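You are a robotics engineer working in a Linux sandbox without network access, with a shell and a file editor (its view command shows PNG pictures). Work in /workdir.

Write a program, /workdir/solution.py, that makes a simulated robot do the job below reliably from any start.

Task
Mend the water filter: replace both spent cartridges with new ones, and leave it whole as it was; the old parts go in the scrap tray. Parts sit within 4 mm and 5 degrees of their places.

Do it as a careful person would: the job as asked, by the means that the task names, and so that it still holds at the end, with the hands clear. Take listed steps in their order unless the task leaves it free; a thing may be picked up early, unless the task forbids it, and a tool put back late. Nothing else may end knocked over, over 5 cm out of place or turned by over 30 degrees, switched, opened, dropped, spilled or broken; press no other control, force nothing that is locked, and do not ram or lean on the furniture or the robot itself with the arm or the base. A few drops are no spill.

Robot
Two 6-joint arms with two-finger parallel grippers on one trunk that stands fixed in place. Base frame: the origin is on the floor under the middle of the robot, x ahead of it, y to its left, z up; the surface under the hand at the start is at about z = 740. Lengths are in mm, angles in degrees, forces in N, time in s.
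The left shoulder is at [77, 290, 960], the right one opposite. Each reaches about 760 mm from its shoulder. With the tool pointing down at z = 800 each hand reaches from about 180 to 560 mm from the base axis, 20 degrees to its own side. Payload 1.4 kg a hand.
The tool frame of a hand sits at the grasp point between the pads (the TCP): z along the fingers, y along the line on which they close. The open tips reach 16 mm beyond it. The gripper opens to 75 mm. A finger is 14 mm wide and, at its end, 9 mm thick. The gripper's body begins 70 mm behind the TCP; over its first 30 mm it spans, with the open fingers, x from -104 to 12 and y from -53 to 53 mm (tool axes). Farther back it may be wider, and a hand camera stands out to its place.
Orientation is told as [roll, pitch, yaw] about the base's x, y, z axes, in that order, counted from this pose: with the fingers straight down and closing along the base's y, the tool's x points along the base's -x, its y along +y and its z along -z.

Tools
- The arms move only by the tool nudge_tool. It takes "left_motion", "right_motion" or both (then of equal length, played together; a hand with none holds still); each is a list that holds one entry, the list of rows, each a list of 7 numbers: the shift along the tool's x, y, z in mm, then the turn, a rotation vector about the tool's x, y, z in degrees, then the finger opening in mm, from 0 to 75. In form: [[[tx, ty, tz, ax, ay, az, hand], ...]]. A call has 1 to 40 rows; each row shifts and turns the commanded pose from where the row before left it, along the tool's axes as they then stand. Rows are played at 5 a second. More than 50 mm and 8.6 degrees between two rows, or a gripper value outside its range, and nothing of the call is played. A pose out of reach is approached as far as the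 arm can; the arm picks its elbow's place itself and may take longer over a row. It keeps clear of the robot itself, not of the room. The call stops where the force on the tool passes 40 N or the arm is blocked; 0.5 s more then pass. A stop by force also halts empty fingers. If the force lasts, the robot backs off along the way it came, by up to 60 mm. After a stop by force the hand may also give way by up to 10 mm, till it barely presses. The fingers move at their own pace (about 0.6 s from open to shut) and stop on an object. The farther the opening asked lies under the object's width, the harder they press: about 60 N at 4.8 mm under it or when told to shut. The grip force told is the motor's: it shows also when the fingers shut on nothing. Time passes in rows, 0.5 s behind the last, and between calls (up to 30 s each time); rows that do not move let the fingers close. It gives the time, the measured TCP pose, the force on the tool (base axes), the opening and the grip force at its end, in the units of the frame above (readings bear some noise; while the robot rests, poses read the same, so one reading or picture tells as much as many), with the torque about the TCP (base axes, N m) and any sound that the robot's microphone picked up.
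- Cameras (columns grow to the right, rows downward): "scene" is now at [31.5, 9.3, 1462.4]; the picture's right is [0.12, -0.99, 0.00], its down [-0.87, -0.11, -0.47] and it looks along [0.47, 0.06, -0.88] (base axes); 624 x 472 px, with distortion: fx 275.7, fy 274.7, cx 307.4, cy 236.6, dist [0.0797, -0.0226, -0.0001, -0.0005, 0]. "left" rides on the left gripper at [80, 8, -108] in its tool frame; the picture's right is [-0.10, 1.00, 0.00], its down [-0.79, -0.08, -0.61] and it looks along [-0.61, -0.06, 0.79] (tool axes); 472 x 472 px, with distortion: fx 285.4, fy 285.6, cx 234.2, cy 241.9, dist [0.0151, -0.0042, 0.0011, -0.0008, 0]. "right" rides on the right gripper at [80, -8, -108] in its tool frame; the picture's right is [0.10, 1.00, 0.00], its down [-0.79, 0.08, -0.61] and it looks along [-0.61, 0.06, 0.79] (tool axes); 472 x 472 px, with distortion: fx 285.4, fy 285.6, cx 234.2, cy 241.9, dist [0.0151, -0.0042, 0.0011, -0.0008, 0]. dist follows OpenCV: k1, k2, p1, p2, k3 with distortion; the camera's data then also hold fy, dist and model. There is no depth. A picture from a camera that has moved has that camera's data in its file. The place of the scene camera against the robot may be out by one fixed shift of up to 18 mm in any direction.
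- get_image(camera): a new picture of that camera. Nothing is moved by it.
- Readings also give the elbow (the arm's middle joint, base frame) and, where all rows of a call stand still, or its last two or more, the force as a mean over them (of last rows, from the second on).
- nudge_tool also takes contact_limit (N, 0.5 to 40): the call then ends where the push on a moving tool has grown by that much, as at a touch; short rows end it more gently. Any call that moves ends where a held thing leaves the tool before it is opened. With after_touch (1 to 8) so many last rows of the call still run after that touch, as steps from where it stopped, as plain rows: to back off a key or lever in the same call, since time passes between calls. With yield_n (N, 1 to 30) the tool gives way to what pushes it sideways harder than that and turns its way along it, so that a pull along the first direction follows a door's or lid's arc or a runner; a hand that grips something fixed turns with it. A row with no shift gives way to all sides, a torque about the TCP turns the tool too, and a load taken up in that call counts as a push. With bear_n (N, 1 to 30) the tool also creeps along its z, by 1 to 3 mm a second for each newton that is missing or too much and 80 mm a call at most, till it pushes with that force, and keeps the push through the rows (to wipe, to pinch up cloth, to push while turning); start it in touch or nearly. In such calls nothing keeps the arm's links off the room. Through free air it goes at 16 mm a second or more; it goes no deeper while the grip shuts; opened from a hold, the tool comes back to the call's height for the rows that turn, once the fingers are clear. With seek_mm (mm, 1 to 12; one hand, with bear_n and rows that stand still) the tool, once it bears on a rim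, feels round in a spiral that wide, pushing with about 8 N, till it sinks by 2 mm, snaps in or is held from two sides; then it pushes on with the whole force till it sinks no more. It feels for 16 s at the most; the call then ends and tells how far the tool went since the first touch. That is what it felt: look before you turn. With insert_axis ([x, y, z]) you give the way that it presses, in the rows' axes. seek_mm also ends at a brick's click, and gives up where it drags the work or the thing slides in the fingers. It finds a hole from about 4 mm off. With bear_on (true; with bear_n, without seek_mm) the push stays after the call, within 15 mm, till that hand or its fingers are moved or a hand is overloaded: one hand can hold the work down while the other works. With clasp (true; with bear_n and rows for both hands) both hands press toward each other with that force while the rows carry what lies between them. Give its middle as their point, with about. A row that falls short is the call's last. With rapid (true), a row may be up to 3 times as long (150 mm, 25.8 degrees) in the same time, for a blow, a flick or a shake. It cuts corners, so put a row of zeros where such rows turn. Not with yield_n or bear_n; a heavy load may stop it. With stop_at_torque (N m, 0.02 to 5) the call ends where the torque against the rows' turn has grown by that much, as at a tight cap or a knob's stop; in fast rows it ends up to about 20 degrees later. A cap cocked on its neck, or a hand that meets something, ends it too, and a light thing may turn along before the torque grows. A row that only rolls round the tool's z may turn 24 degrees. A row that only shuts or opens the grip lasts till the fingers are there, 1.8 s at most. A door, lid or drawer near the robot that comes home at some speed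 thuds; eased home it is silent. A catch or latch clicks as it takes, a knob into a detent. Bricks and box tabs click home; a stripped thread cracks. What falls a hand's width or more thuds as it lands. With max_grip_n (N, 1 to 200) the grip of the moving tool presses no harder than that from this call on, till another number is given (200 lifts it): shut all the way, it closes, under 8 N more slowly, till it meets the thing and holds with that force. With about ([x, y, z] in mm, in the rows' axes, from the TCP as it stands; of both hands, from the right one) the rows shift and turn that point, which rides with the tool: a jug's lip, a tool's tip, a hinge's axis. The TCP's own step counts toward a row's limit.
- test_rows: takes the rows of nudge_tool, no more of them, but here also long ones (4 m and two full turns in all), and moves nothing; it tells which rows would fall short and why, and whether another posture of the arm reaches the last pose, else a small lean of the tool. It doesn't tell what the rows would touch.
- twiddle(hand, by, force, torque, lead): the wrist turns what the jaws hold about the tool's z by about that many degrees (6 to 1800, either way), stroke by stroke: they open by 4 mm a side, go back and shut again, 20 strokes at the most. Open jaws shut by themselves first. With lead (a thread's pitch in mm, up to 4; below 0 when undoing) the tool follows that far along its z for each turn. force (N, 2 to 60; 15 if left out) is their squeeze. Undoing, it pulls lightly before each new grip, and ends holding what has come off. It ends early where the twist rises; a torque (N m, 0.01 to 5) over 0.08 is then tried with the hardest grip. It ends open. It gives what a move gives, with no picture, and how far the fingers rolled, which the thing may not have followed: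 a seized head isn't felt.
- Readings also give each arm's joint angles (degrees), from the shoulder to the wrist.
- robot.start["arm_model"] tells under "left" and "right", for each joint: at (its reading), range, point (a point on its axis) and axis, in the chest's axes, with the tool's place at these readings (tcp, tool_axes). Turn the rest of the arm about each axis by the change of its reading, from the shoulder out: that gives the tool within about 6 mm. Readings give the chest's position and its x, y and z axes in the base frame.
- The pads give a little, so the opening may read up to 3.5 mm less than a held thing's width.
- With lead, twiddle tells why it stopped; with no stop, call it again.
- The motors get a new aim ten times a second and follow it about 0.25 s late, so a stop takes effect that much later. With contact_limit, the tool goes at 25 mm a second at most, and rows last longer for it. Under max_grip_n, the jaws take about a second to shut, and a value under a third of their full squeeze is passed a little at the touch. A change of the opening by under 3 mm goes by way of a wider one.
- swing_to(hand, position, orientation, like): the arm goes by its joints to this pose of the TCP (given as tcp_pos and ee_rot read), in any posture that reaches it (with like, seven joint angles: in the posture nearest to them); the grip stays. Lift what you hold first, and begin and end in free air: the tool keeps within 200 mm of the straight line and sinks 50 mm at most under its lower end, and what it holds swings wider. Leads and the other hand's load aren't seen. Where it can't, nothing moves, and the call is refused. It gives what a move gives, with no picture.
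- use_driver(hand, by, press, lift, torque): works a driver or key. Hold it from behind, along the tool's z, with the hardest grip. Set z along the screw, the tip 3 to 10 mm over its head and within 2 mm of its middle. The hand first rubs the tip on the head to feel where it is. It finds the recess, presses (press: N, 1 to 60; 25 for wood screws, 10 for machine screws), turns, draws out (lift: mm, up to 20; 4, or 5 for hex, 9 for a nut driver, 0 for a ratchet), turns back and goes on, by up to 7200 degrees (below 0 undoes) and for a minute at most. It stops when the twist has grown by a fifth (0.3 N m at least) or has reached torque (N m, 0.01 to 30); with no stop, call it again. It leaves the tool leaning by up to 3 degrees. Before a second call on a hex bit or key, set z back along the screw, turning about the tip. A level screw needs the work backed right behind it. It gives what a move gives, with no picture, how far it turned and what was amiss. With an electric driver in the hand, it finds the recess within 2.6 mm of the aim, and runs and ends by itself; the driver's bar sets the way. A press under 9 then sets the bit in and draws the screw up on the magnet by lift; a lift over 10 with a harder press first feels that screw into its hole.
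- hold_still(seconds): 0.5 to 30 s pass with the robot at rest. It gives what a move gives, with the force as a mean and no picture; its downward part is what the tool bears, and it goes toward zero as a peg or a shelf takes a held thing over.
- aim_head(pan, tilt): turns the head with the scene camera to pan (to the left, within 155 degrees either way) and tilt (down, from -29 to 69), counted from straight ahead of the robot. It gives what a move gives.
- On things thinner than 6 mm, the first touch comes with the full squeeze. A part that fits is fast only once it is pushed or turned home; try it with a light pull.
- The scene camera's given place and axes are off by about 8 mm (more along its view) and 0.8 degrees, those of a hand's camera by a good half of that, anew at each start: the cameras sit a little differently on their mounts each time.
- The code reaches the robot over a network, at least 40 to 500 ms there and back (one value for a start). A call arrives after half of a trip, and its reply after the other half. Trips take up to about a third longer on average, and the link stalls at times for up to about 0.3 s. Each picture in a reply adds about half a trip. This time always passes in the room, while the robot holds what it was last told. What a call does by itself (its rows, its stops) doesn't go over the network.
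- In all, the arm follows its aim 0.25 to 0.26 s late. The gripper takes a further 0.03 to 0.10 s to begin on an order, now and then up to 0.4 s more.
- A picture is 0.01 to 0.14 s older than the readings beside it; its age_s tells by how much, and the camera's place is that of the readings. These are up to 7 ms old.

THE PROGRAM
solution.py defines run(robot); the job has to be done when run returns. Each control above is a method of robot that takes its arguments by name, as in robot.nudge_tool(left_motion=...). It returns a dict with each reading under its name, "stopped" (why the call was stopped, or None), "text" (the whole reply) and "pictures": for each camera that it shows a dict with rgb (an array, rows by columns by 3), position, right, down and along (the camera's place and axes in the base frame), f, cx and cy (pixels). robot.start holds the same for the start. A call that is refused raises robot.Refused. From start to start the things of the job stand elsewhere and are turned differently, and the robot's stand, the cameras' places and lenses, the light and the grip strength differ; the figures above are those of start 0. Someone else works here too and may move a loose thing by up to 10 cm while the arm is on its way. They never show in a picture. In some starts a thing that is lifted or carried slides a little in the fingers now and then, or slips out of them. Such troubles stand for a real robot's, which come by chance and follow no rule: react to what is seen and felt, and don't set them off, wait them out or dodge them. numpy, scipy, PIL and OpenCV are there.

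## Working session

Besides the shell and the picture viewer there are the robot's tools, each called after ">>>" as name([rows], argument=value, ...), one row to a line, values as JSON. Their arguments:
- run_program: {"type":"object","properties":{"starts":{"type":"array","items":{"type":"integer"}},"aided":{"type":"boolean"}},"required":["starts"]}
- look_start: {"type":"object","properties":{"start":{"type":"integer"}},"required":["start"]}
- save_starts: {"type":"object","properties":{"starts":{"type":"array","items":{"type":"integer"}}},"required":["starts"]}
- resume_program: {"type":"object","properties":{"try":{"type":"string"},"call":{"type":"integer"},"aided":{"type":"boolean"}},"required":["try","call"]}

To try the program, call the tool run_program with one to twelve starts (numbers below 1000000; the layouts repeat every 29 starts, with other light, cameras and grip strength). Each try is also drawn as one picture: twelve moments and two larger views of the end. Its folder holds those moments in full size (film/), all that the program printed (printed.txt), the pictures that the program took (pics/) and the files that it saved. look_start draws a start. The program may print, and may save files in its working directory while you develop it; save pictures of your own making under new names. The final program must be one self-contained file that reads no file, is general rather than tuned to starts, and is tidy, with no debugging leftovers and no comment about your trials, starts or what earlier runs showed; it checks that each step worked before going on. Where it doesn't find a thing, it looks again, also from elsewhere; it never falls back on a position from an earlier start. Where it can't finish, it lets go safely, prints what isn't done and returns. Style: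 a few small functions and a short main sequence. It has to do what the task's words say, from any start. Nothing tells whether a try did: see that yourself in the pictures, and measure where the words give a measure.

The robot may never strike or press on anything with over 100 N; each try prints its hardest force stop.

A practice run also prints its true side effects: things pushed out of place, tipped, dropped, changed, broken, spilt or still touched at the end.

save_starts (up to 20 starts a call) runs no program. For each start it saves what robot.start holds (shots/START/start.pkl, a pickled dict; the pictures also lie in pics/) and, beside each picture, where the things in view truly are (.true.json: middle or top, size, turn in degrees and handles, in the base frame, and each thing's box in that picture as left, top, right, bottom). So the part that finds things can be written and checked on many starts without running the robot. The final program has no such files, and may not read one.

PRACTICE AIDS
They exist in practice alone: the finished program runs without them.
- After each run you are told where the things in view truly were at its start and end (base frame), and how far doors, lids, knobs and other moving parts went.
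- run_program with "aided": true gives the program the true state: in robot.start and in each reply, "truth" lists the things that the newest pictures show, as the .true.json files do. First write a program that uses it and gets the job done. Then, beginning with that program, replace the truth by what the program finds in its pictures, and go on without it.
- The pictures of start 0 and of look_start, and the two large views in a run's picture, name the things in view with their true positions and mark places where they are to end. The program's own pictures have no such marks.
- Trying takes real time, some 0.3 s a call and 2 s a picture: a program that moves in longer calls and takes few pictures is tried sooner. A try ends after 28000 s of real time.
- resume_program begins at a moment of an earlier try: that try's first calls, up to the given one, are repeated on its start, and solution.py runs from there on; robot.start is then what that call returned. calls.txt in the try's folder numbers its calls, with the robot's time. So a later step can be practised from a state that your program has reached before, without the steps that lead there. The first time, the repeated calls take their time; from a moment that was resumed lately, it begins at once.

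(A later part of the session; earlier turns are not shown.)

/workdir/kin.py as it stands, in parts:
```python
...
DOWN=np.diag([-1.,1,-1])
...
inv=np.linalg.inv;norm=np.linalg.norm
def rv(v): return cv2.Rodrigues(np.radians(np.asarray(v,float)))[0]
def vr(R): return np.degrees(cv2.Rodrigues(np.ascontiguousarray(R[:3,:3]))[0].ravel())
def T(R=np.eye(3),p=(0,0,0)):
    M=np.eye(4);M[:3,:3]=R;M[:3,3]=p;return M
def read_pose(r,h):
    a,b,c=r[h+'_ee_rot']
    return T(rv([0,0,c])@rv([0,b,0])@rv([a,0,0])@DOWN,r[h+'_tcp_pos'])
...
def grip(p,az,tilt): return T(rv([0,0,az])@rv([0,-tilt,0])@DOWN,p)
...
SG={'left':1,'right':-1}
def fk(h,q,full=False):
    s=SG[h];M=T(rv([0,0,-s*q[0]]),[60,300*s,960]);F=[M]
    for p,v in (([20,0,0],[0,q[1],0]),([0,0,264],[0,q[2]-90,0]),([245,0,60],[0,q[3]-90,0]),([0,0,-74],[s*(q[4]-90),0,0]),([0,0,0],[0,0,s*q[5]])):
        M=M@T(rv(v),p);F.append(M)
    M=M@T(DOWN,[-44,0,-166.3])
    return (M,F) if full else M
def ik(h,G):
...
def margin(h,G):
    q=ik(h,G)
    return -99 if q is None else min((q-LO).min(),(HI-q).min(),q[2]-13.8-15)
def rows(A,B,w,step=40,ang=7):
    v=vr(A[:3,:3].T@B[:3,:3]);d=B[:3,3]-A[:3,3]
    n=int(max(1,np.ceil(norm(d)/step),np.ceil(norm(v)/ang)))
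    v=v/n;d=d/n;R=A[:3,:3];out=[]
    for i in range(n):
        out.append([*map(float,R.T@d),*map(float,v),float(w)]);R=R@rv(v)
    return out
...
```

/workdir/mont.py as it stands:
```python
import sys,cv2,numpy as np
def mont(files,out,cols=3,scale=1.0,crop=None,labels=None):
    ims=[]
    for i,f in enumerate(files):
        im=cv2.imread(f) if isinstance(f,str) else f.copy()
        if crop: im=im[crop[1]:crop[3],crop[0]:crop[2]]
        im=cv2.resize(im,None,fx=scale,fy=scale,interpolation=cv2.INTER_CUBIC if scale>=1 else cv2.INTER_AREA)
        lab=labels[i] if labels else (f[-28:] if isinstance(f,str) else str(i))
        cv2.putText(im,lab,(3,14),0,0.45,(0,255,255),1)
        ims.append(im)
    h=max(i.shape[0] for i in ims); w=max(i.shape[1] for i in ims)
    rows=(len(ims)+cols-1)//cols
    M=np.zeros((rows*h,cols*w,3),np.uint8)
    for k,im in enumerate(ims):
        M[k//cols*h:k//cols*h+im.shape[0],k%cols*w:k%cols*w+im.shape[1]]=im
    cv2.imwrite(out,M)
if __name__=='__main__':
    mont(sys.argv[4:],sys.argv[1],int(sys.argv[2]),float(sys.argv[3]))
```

View /workdir/v/a.png

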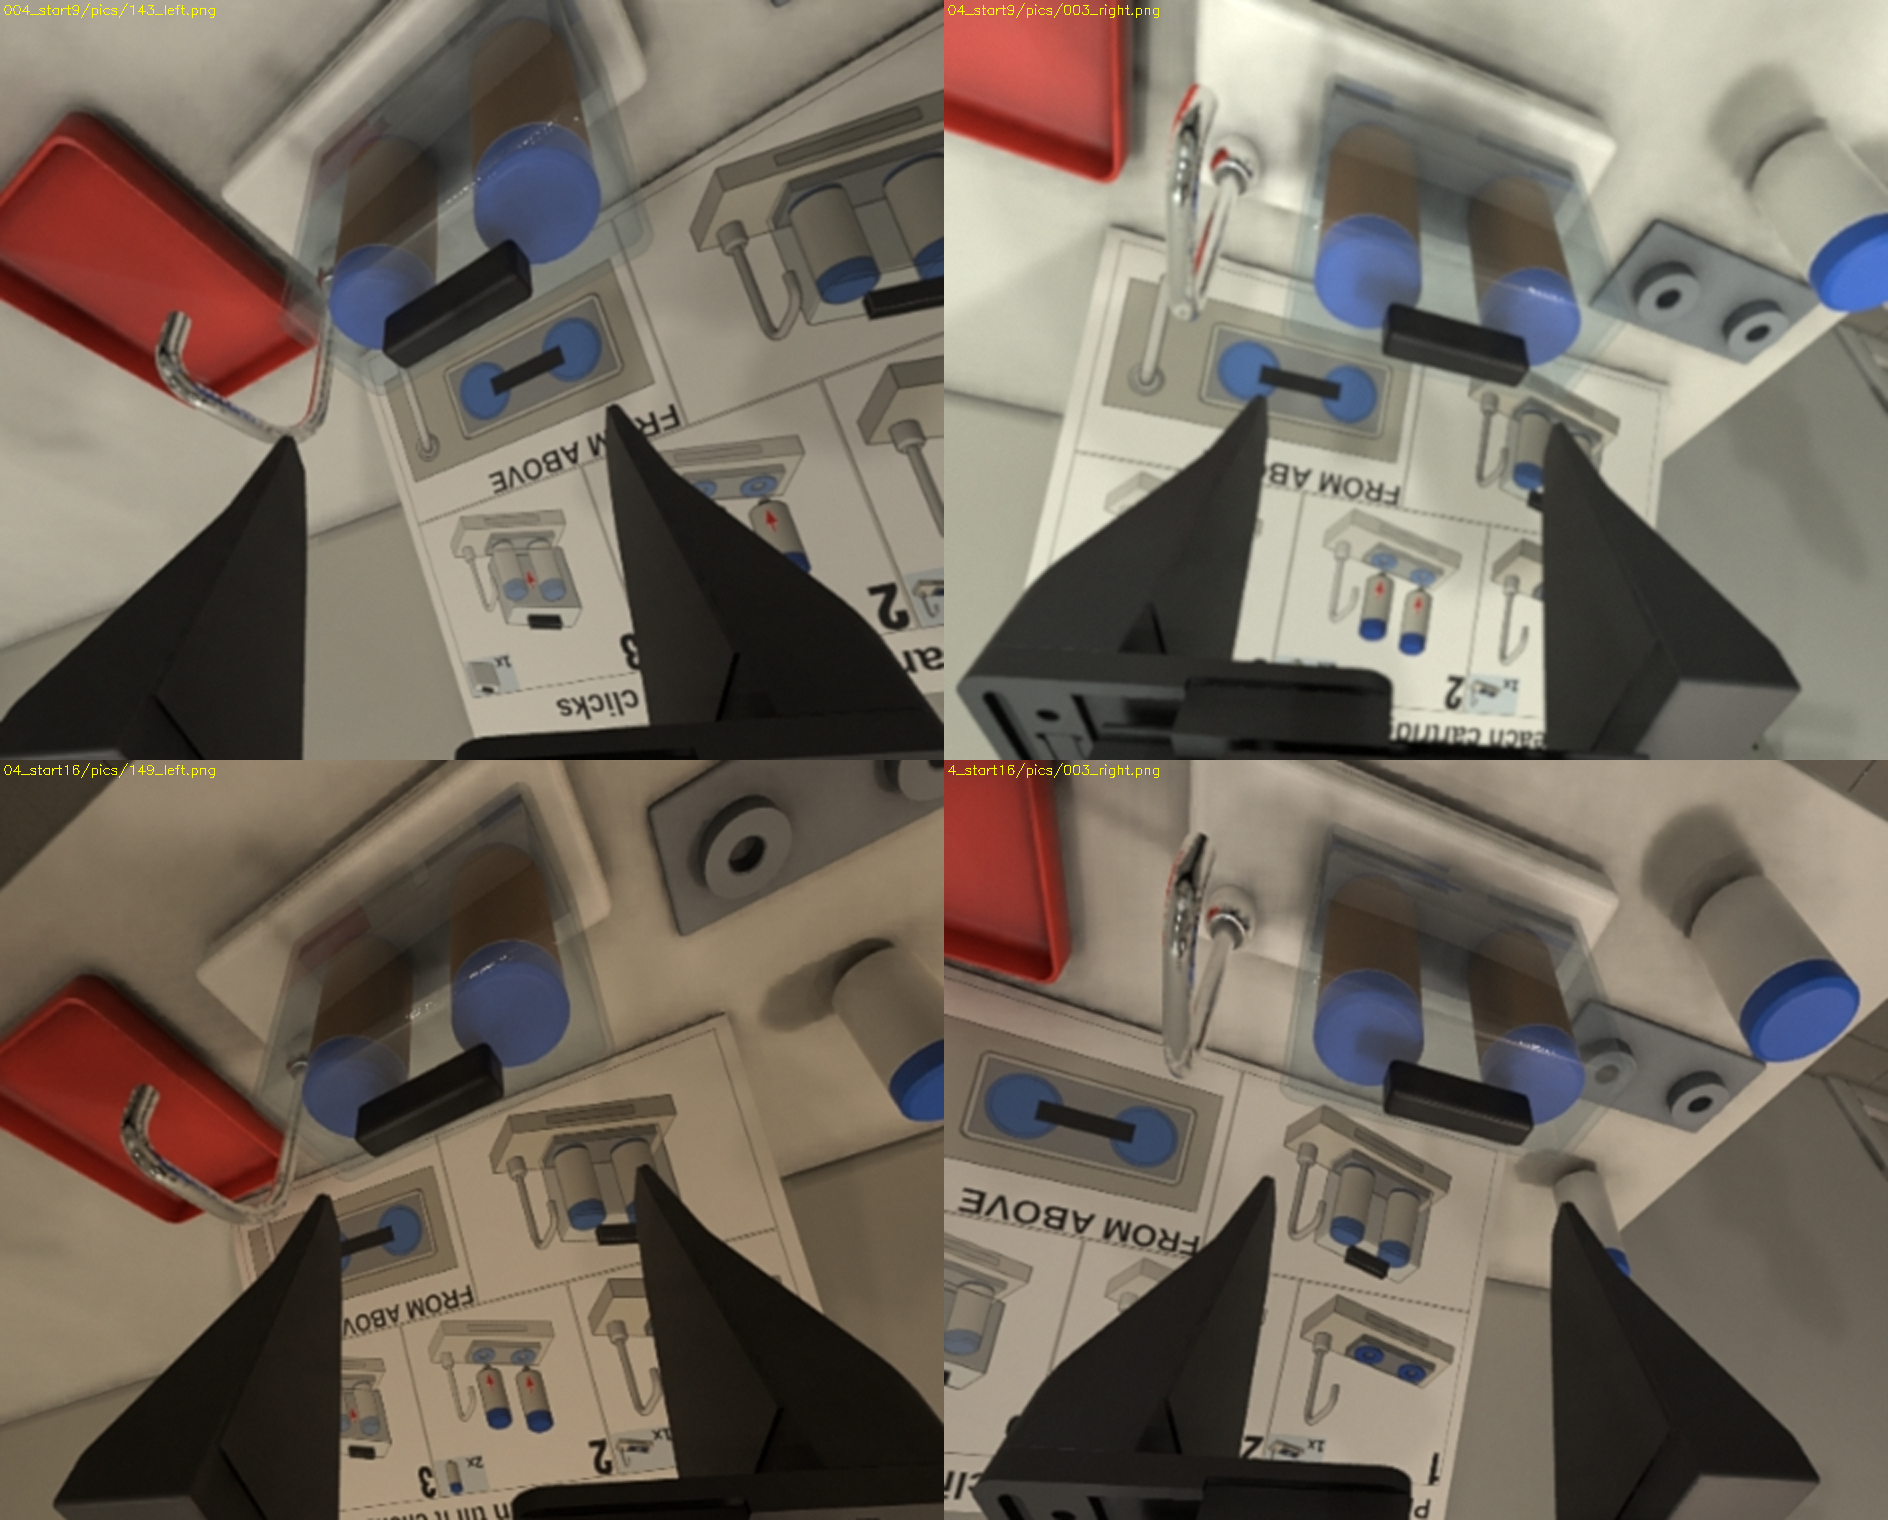

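```bash
cd /workdir; cat > vis.py <<'E'
from kin import *
import json
def cam_pose(p): 
    U,_,V=np.linalg.svd(np.c_[p['right'],p['down'],p['along']])
    return T(U@V,p['position'])
def xf(M,P): return np.asarray(P)@M[:3,:3].T+M[:3,3]
def project(p,X):
    z=np.maximum(X[...,2],5);x=X[...,0]/z;y=X[...,1]/z
    k1,k2,p1,p2,_=p['dist'];r=np.minimum(x*x+y*y,2.5);g=1+k1*r+k2*r*r
    return np.stack([p['f']*(x*g+2*p1*x*y+p2*(r+2*x*x))+p['cx'],p['fy']*(y*g+p1*(r+2*y*y)+2*p2*x*y)+p['cy']],-1)
def lathe(*rings,at=(0,0),n=48):
    a=np.arange(n)*2*np.pi/n
    return np.vstack([np.c_[at[0]+r*np.cos(a),at[1]+r*np.sin(a),np.full(n,z)] for r,z in rings])
def slab(hx,hy,z0,z1,r=0.01,at=(0,0),edge=0,taper=0):
    rings=[(r-taper,z0),(r,z1-edge),(r-edge,z1)]
    P=lathe(*rings,n=16);s=np.sign(lathe((1,0),(1,0),(1,0),n=16)[:,:2]@rv([0,0,5])[:2,:2])
    P[:,:2]+=s*[hx-r,hy-r]+at
    return P
CH={'blue':[-1,0,1],'red':[1,-1,0],'dark':[-.33,-.34,-.33],'brown':[1,0,-1],'white':[.33,.34,.33],'any':[.33,.34,.33]}
def prep(p):
    if 'img' in p: return p
    rgb=p['rgb'].astype(np.float32);l=rgb.mean(2)
    grey=rgb[(l>np.percentile(l,60))&(l<245)];w=np.median(grey,0)
    p['img']=cv2.GaussianBlur(rgb/w,(0,0),.7);return p
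def outline(p,M,solids,gap=4,hide=None):
    """solids: list of (verts,kind) in front-to-back order; M: object->camera (or list of them)"""
    H,W=p['rgb'].shape[:2];cover=np.zeros((H,W),np.uint8) if hide is None else hide.copy();out=[]
    for k,(V,kind) in enumerate(solids):
        X=xf(M[k] if isinstance(M,list) else M,V)
        if X[:,2].min()<15: continue
        uv=(X[:,:2]/X[:,2:]).astype(np.float32)*p['f']
        idx=cv2.convexHull(uv,returnPoints=False).ravel();idx=np.r_[idx,idx[0]]
        s=np.r_[0,np.cumsum(norm(np.diff(uv[idx],axis=0),axis=1))]
        if s[-1]>6000: continue
        t=np.arange(gap/2,s[-1],gap);i=np.searchsorted(s,t)-1;f=(t-s[i])/(s[i+1]-s[i]);a,b=idx[i],idx[i+1]
        f=f*X[a,2]/(f*X[a,2]+(1-f)*X[b,2])
        q=project(p,X[a]+(X[b]-X[a])*f[:,None]);d=uv[b]-uv[a];n=np.c_[d[:,1],-d[:,0]]/norm(d,axis=1)[:,None]
        ok=(q[:,0]>3)&(q[:,0]<W-4)&(q[:,1]>3)&(q[:,1]<H-4)
        ok[ok]=cover[q[ok,1].round().astype(int),q[ok,0].round().astype(int)]==0
        if kind: out.append(dict(k=k,a=a[ok],b=b[ok],f=f[ok],q=q[ok],n=n[ok],kind=kind))
        if kind!='any' and len(q)>2:
            poly=[np.clip(q,-2000,2000).round().astype(np.int32)];cv2.fillPoly(cover,poly,1);cv2.polylines(cover,poly,True,1,5)
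    return out
def measure(p,e,reach):
    t=np.arange(-reach-1,reach+1.01,.5);S=(e['q'][:,None]+e['n'][:,None]*t[:,None]).astype(np.float32)
    if not len(S): return np.zeros(0),np.zeros(0)
    v=cv2.remap(p['img'],S[...,0],S[...,1],cv2.INTER_LINEAR,borderMode=cv2.BORDER_REPLICATE)@np.float32(CH[e['kind']])
    g=v[:,:-2]-v[:,2:];t=t[1:-1]
    if e['kind'] in('white','any'): g=np.abs(g)
    peak=(g[:,1:-1]>=g[:,:-2])&(g[:,1:-1]>g[:,2:])
    j=np.argmax(np.where(peak,g[:,1:-1],0)*np.exp(-.7*(t[1:-1]/reach)**2),1)+1;r=np.arange(len(g))
    a,b,c=g[r,j-1],g[r,j],g[r,j+1]
    off=t[j]+.25*(a-c)/np.minimum(a-2*b+c,-1e-6)
    w=np.clip((b-.008)/.025,0,1)*peak[r,j-1]
    return np.where(w>0,off,0),w
def hand_mask(p):
    l=p['img'].mean(2);d=(l<.33).astype(np.uint8);d=cv2.morphologyEx(d,cv2.MORPH_OPEN,np.ones((3,3)))
    n,lab=cv2.connectedComponents(d);ids=np.unique(lab[400:430,150:330]);m=np.isin(lab,ids[ids>0]).astype(np.uint8);m[:170]=0
    return cv2.dilate(m,np.ones((7,7)))
def draw(p,E,scale=2):
    im=cv2.resize(p['rgb'][...,::-1],None,fx=scale,fy=scale,interpolation=cv2.INTER_CUBIC)
    for e in E:
        for i,q in enumerate(e['q']):
            cv2.circle(im,tuple(((q+.5)*scale*16-8).astype(int)),12,(0,255,0) if e.get('w',np.ones(i+1))[i]>.3 else (0,0,255),-1,cv2.LINE_AA,4)
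    return im
def true_pose(t):
    n=t['name'];c=np.array(t['centre']);R=rv([0,0,t['yaw']])
    if 'cartridge' in n and 'holder' not in n: return T(R,c-[0,0,54.5])
    return T(R,[c[0],c[1],740])
def truth_of(i):
    th={}
    for c in ['scene','left','right']:
        for t in json.load(open(f'shots/{i}/pics/000_{c}.true.json'))['things']:
            if 'centre' in t: th[(t['name'],tuple(t['centre']))]=t
    return list(th.values())
E
cat > ba.py <<'E'
from vis import *
from mont import mont
S=dict(cap_r=22,cap_z0=93,cap_z1=109,cap_e=2,body_r=21,body_z0=16,h_x=28,h_y=7,h_z0=147,h_z1=169,h_e=1.5,pl_x=63,pl_y=26,pl_z0=30,pl_z1=36,
 tr_x=70,tr_y=85,tr_r=12,tr_z=30,tr_t=2,ho_x=75,ho_y=35,ho_z=7,sep=37,b_x=103,b_y=44,b_c=22,b_z=30,hd_x=67.5,hd_y=30,hd_z=147)
def cart(S,kind,at=(0,0),z=0):
    return [(lathe((S['cap_r'],S['cap_z0']+z),(S['cap_r'],S['cap_z1']-S['cap_e']+z),(S['cap_r']-S['cap_e'],S['cap_z1']+z),at=at),'blue'),(lathe((S['body_r'],S['body_z0']+z),(S['body_r'],S['cap_z0']+z),at=at),kind)]
def shapes(S):
    a,b=cart(S,'brown',(S['sep'],0),30),cart(S,'brown',(-S['sep'],0),30)
    return {'fresh cartridge':cart(S,'white'),
     'filter hood':[(slab(S['h_x'],S['h_y'],S['h_z0'],S['h_z1'],2,edge=S['h_e']),'dark'),a[0],b[0],a[1],b[1],(slab(S['pl_x'],S['pl_y'],S['pl_z0'],S['pl_z1'],2),'dark')],
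     'scrap tray':[(slab(S['tr_x'],S['tr_y'],0,S['tr_z'],S['tr_r'],taper=S['tr_t']),'red')],
     'cartridge holder':[(slab(S['ho_x'],S['ho_y'],0,S['ho_z'],2),'dark')]}
def scene(things,S,C,d=None):
    sh=shapes(S);sol=[];Ms=[]
    for name in sh:
        for i,t in enumerate(things):
            if t['name']==name and t['tilt']==0:
                M=true_pose(t)
                if d is not None: M=T(p=[d[i][0],d[i][1],0])@M@T(rv([0,0,d[i][2]]))
                for s in sh[name]: sol.append(s);Ms.append(inv(C)@M)
    return sol,Ms
def points(E,sol,Ms):
    return np.vstack([xf(Ms[e['k']],sol[e['k']][0][e['a']]*(1-e['f'][:,None])+sol[e['k']][0][e['b']]*e['f'][:,None]) for e in E])
def fit_cam(p,things,S,C,reaches=(25,18,12,8,5,3,2,2),d=None):
    hide=hand_mask(prep(p));C0=C
    for reach in reaches:
        sol,Ms=scene(things,S,C,d);E=outline(p,Ms,sol,hide=hide)
        if not E: return C,[],0,None
        for e in E: e['off'],e['w']=measure(p,e,reach)
        X=points(E,sol,Ms);n,off,w=[np.concatenate([e[k] for e in E]) for k in('n','off','w')]
        if len(X)<30: return C,[],0,None
        q=project(p,X);D=[T(p=np.eye(3)[i]*.1) for i in range(3)]+[T(rv(np.eye(3)[i]*.1)) for i in range(3)]
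        Jm=np.array([((project(p,xf(inv(M),X))-q)*n).sum(1)*10 for M in D]).T
        x=np.zeros(6);x0=np.r_[(inv(C0)@C)[:3,3],vr(inv(C0)@C)];P=np.diag([1/15**2]*3+[1/4**2]*3)*reach**2
        for it in range(5):
            u=w/(1+((off-Jm@x)/(reach*.3*(3 if it==0 else 1)))**2)
            Hs=(Jm.T*u)@Jm;x=np.linalg.solve(Hs+P,(Jm.T*u)@off-P@x0)
        C=C@T(rv(x[3:]),x[:3])
    return C,E,((np.abs(off-Jm@x)<1)*(w>.3)).mean(),np.sqrt(np.diag(inv(Hs+P/4)))
if __name__=='__main__':
    ims=[]
    for run,i in (('003_start0',0),('004_start9',9),('004_start16',16)):
        L=pickle.load(open(f'runs/{run}/log.pkl','rb'));L=[r[1] if isinstance(r,tuple) else r for r in L]
        ps=[p for r in L for c,p in r['pictures'].items() if c!='scene']
        for p in (ps[3:9:2]+ps[8:9] if i==0 else [ps[2],ps[-1]]):
            C,E,sc,sd=fit_cam(p,truth_of(i),S,cam_pose(p));D=inv(cam_pose(p))@C
            print(D[:3,3],vr(D),round(sc,2),sd);ims.append(draw(p,E)[:700])
    mont(ims[:6],'v/a.png',2,1)
E
time python ba.py
```

```text
[-12.8  -7.2  -0.5] [-3.3  1.2 -2.1] 0.74 [0.4 0.5 0.3 0.1 0.1 0. ]
[-10.4  -6.9  -2.9] [-3.4  0.8 -1.9] 0.74 [0.3 0.3 0.3 0.1 0.1 0. ]
[-11.8  -5.7  -4.6] [-3.4  3.1 -0.9] 0.7 [0.3 0.3 0.2 0.1 0.1 0.1]
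[-14.5  -1.6  -7.4] [-3.   3.8  0.1] 0.84 [1.3 3.3 0.8 0.7 0.2 0.2]
[  1.9   2.2 -11.7] [ 1.3 -0.5  2.1] 0.74 [0.5 0.4 0.4 0.1 0.1 0. ]
[ 5.4 -1.4  5.2] [-1.1 -3.   2.5] 0.66 [0.5 0.4 0.5 0.1 0.1 0.1]
[ 4.6 -1.2 -7. ] [ 1.3 -2.1  4.2] 0.75 [0.4 0.4 0.3 0.1 0.1 0. ]
[5.5 0.2 3.5] [ 1.6 -2.2  1.8] 0.65 [0.3 0.3 0.3 0.1 0.1 0. ]
real	0m1.922s
user	0m1.665s
sys	0m0.244s
```

View /workdir/v/a.png

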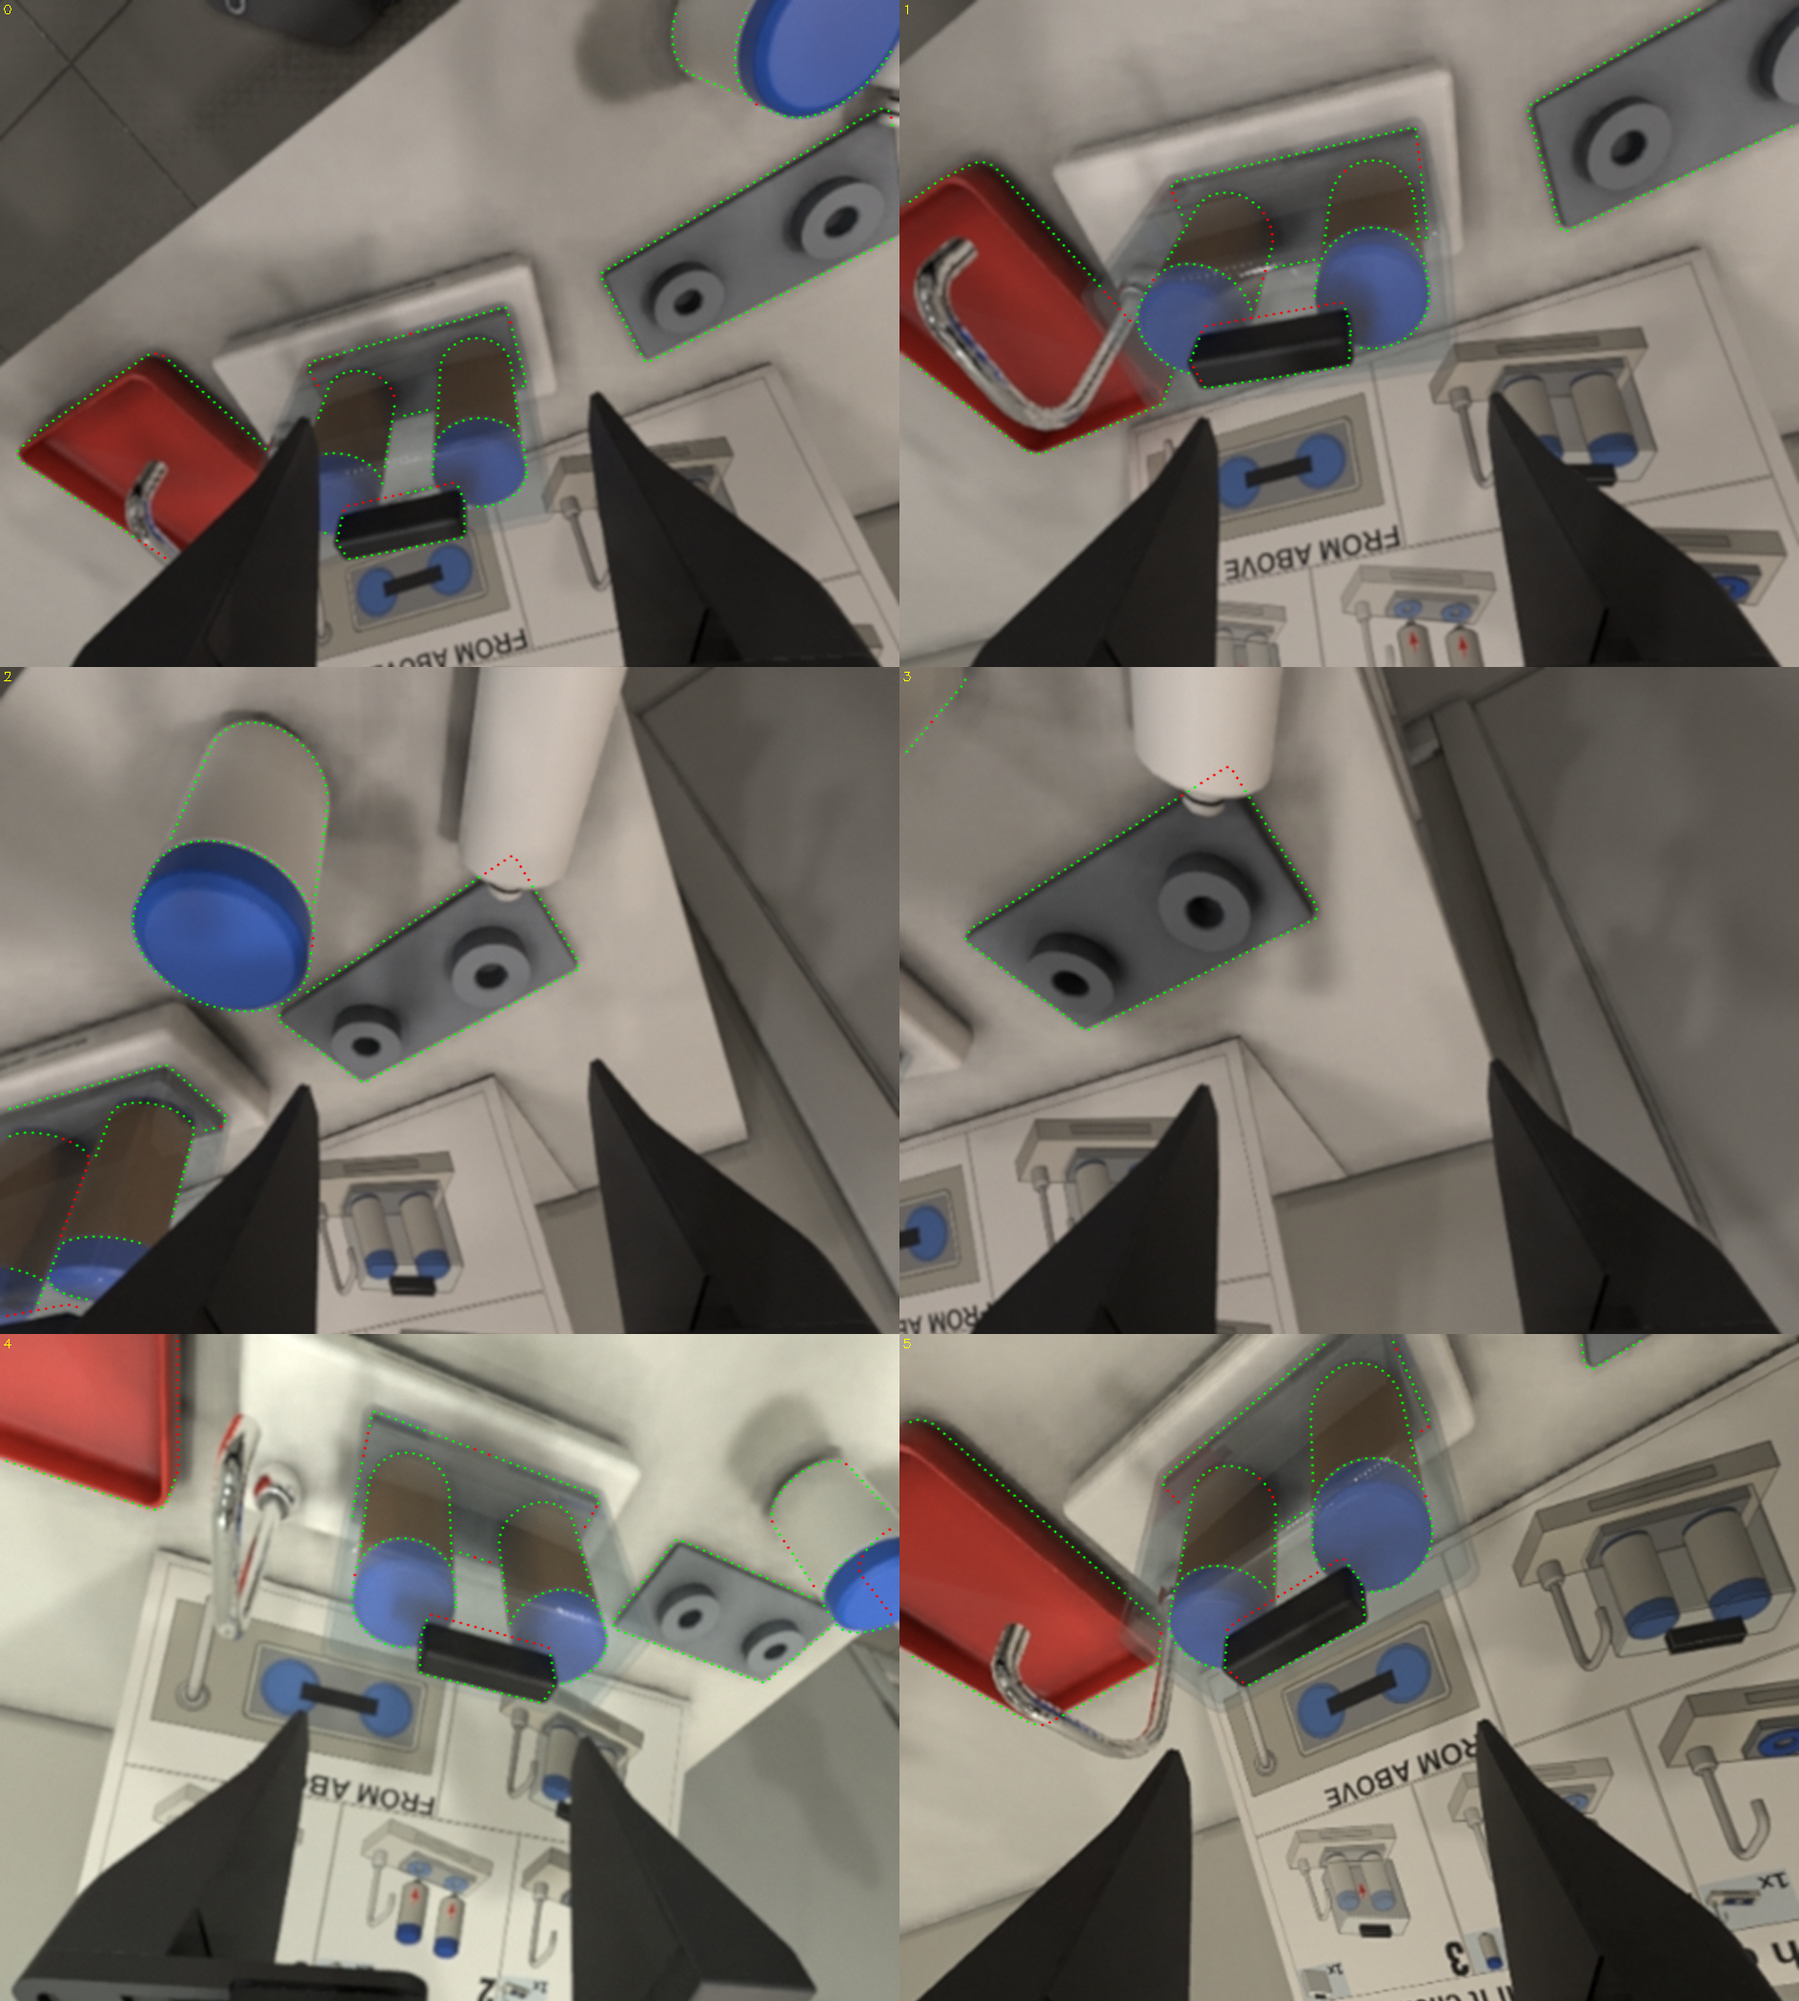

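```bash
cd /workdir
cat > ctl.py <<'E'
from kin import *
from scipy.spatial.transform import Rotation
BAND=np.array([.3,1.,1.,.8,.6,.6])
TOL=np.array([.1,.12,.15,.25,.25,.3])
def line(A,B,step=35,ang=6):
    v=vr(A[:3,:3].T@B[:3,:3]);d=B[:3,3]-A[:3,3]
    n=int(max(1,np.ceil(norm(d)/step),np.ceil(norm(v)/ang)))
    return [T(A[:3,:3]@rv(v*k/n),A[:3,3]+d*k/n) for k in range(1,n+1)]
class Arm:
    def __init__(s,robot,h,log):
        s.robot,s.h,s.log=robot,h,log;s.r=robot.start;s.cmd=s.pose;s.lead=np.zeros(6);s.w=75
    @property
    def pose(s): return read_pose(s.r,s.h)
    @property
    def q(s): return ik(s.h,s.pose)
    def swing(s,G):
        a=Rotation.from_matrix(G[:3,:3]@DOWN).as_euler('xyz',degrees=True)
        s.r=s.robot.swing_to(hand=s.h,position=G[:3,3].tolist(),orientation=a.tolist());s.cmd=G;s.lead=np.zeros(6)
        s.log.append(('swing',s.r,dict(h=s.h,cmd=G)))
    def play(s,cmds,still=0,**k):
        R=[]
        for G in cmds: R+=rows(s.cmd,G,s.w,48,8.4);s.cmd=G
        R+=[[0,0,0,0,0,0,s.w]]*still
        s.r=s.robot.nudge_tool(**{s.h+'_motion':[R]},**k)
        s.log.append(('go',s.r,dict(h=s.h,cmd=s.cmd)))
        ex={a:b for a,b in s.r.items() if a not in s.robot.start and 'allow' not in a and 'mean' not in a}
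        if s.r['stopped'] or ex: print('   !!',s.r['stopped'],ex)
    def move(s,G,step=35,still=1,**k):
        q=s.q;cmds=[]
        for P in line(s.pose,G,step):
            n=ik(s.h,P);s.lead=np.where(np.abs(n-q)>TOL,np.sign(n-q)*BAND,s.lead);q=np.where(np.abs(n-q)>TOL,n,q)
            cmds.append(fk(s.h,n+s.lead))
        s.play(cmds,still,**k)
    def settle(s,G,tol=1.,n=8,verbose=False):
        goal=ik(s.h,G);out=[]
        for i in range(n+1):
            e=goal-s.q;D=inv(G)@s.pose;out.append((round(float(norm(D[:3,3])),1),round(float(norm(vr(D))),1)))
            if verbose: print('     ',e,s.lead)
            if norm(D[:3,3])<tol and norm(vr(D))<tol*.5 or i==n: break
            far=np.abs(e)>TOL*tol
            s.lead=np.where(far,np.where(e*s.lead>0,np.sign(e)*np.maximum(np.abs(s.lead)+np.abs(e)*.8,BAND*.7),np.sign(e)*BAND*.7),s.lead)
            s.play([fk(s.h,goal+s.lead)],1)
        return out
    def pic(s,**k):
        r=s.robot.get_image(camera=s.h);s.log.append(('pic',r,dict(h=s.h,read=s.r,**k)));return r['pictures'][s.h]
E
cat > solution.py <<'E'
import sys;sys.path.insert(0,'/workdir')
from ctl import *
def run(robot):
    log=[('start',robot.start,{})]
    th={t['name']:t for t in robot.start['truth']}
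    c=np.array(th['filter hood']['centre']);rng=np.random.default_rng(int(c[0]))
    A={h:Arm(robot,h,log) for h in SG}
    A['left'].swing(grip([250,450,1000],0,15))
    for h in ('right','left'):
        a=A[h];a.swing(grip([c[0]-60,c[1]+SG[h]*60,990],-20*SG[h],20));n=0
        while n<22:
            tgt=c+[rng.uniform(-30,10),SG[h]*rng.uniform(-30,200),-40];tilt=rng.uniform(-5,45);az=rng.uniform(-70,70)
            G=grip([0,0,0],az,tilt)@T(rv([rng.uniform(-12,12),0,0]));look=G[:3,:3]@[-.4,0,.92];eye=tgt-look*rng.uniform(220,380)
            G[:3,3]=eye-G[:3,:3]@[80,0,-108]
            if eye[2]<970 or G[2,3]<955 or G[0,3]>c[0]+20 or np.hypot(*eye[:2])<170 or min(margin(h,P) for P in line(a.pose,G))<4 or len(line(a.pose,G))>16: continue
            a.move(G);print(h,a.settle(G,verbose=n<1));a.pic();n+=1
        a.swing(grip([250,450*SG[h],1000],0,15))
    pickle.dump(log,open('log.pkl','wb'))
E
```

```text
(no output)
```

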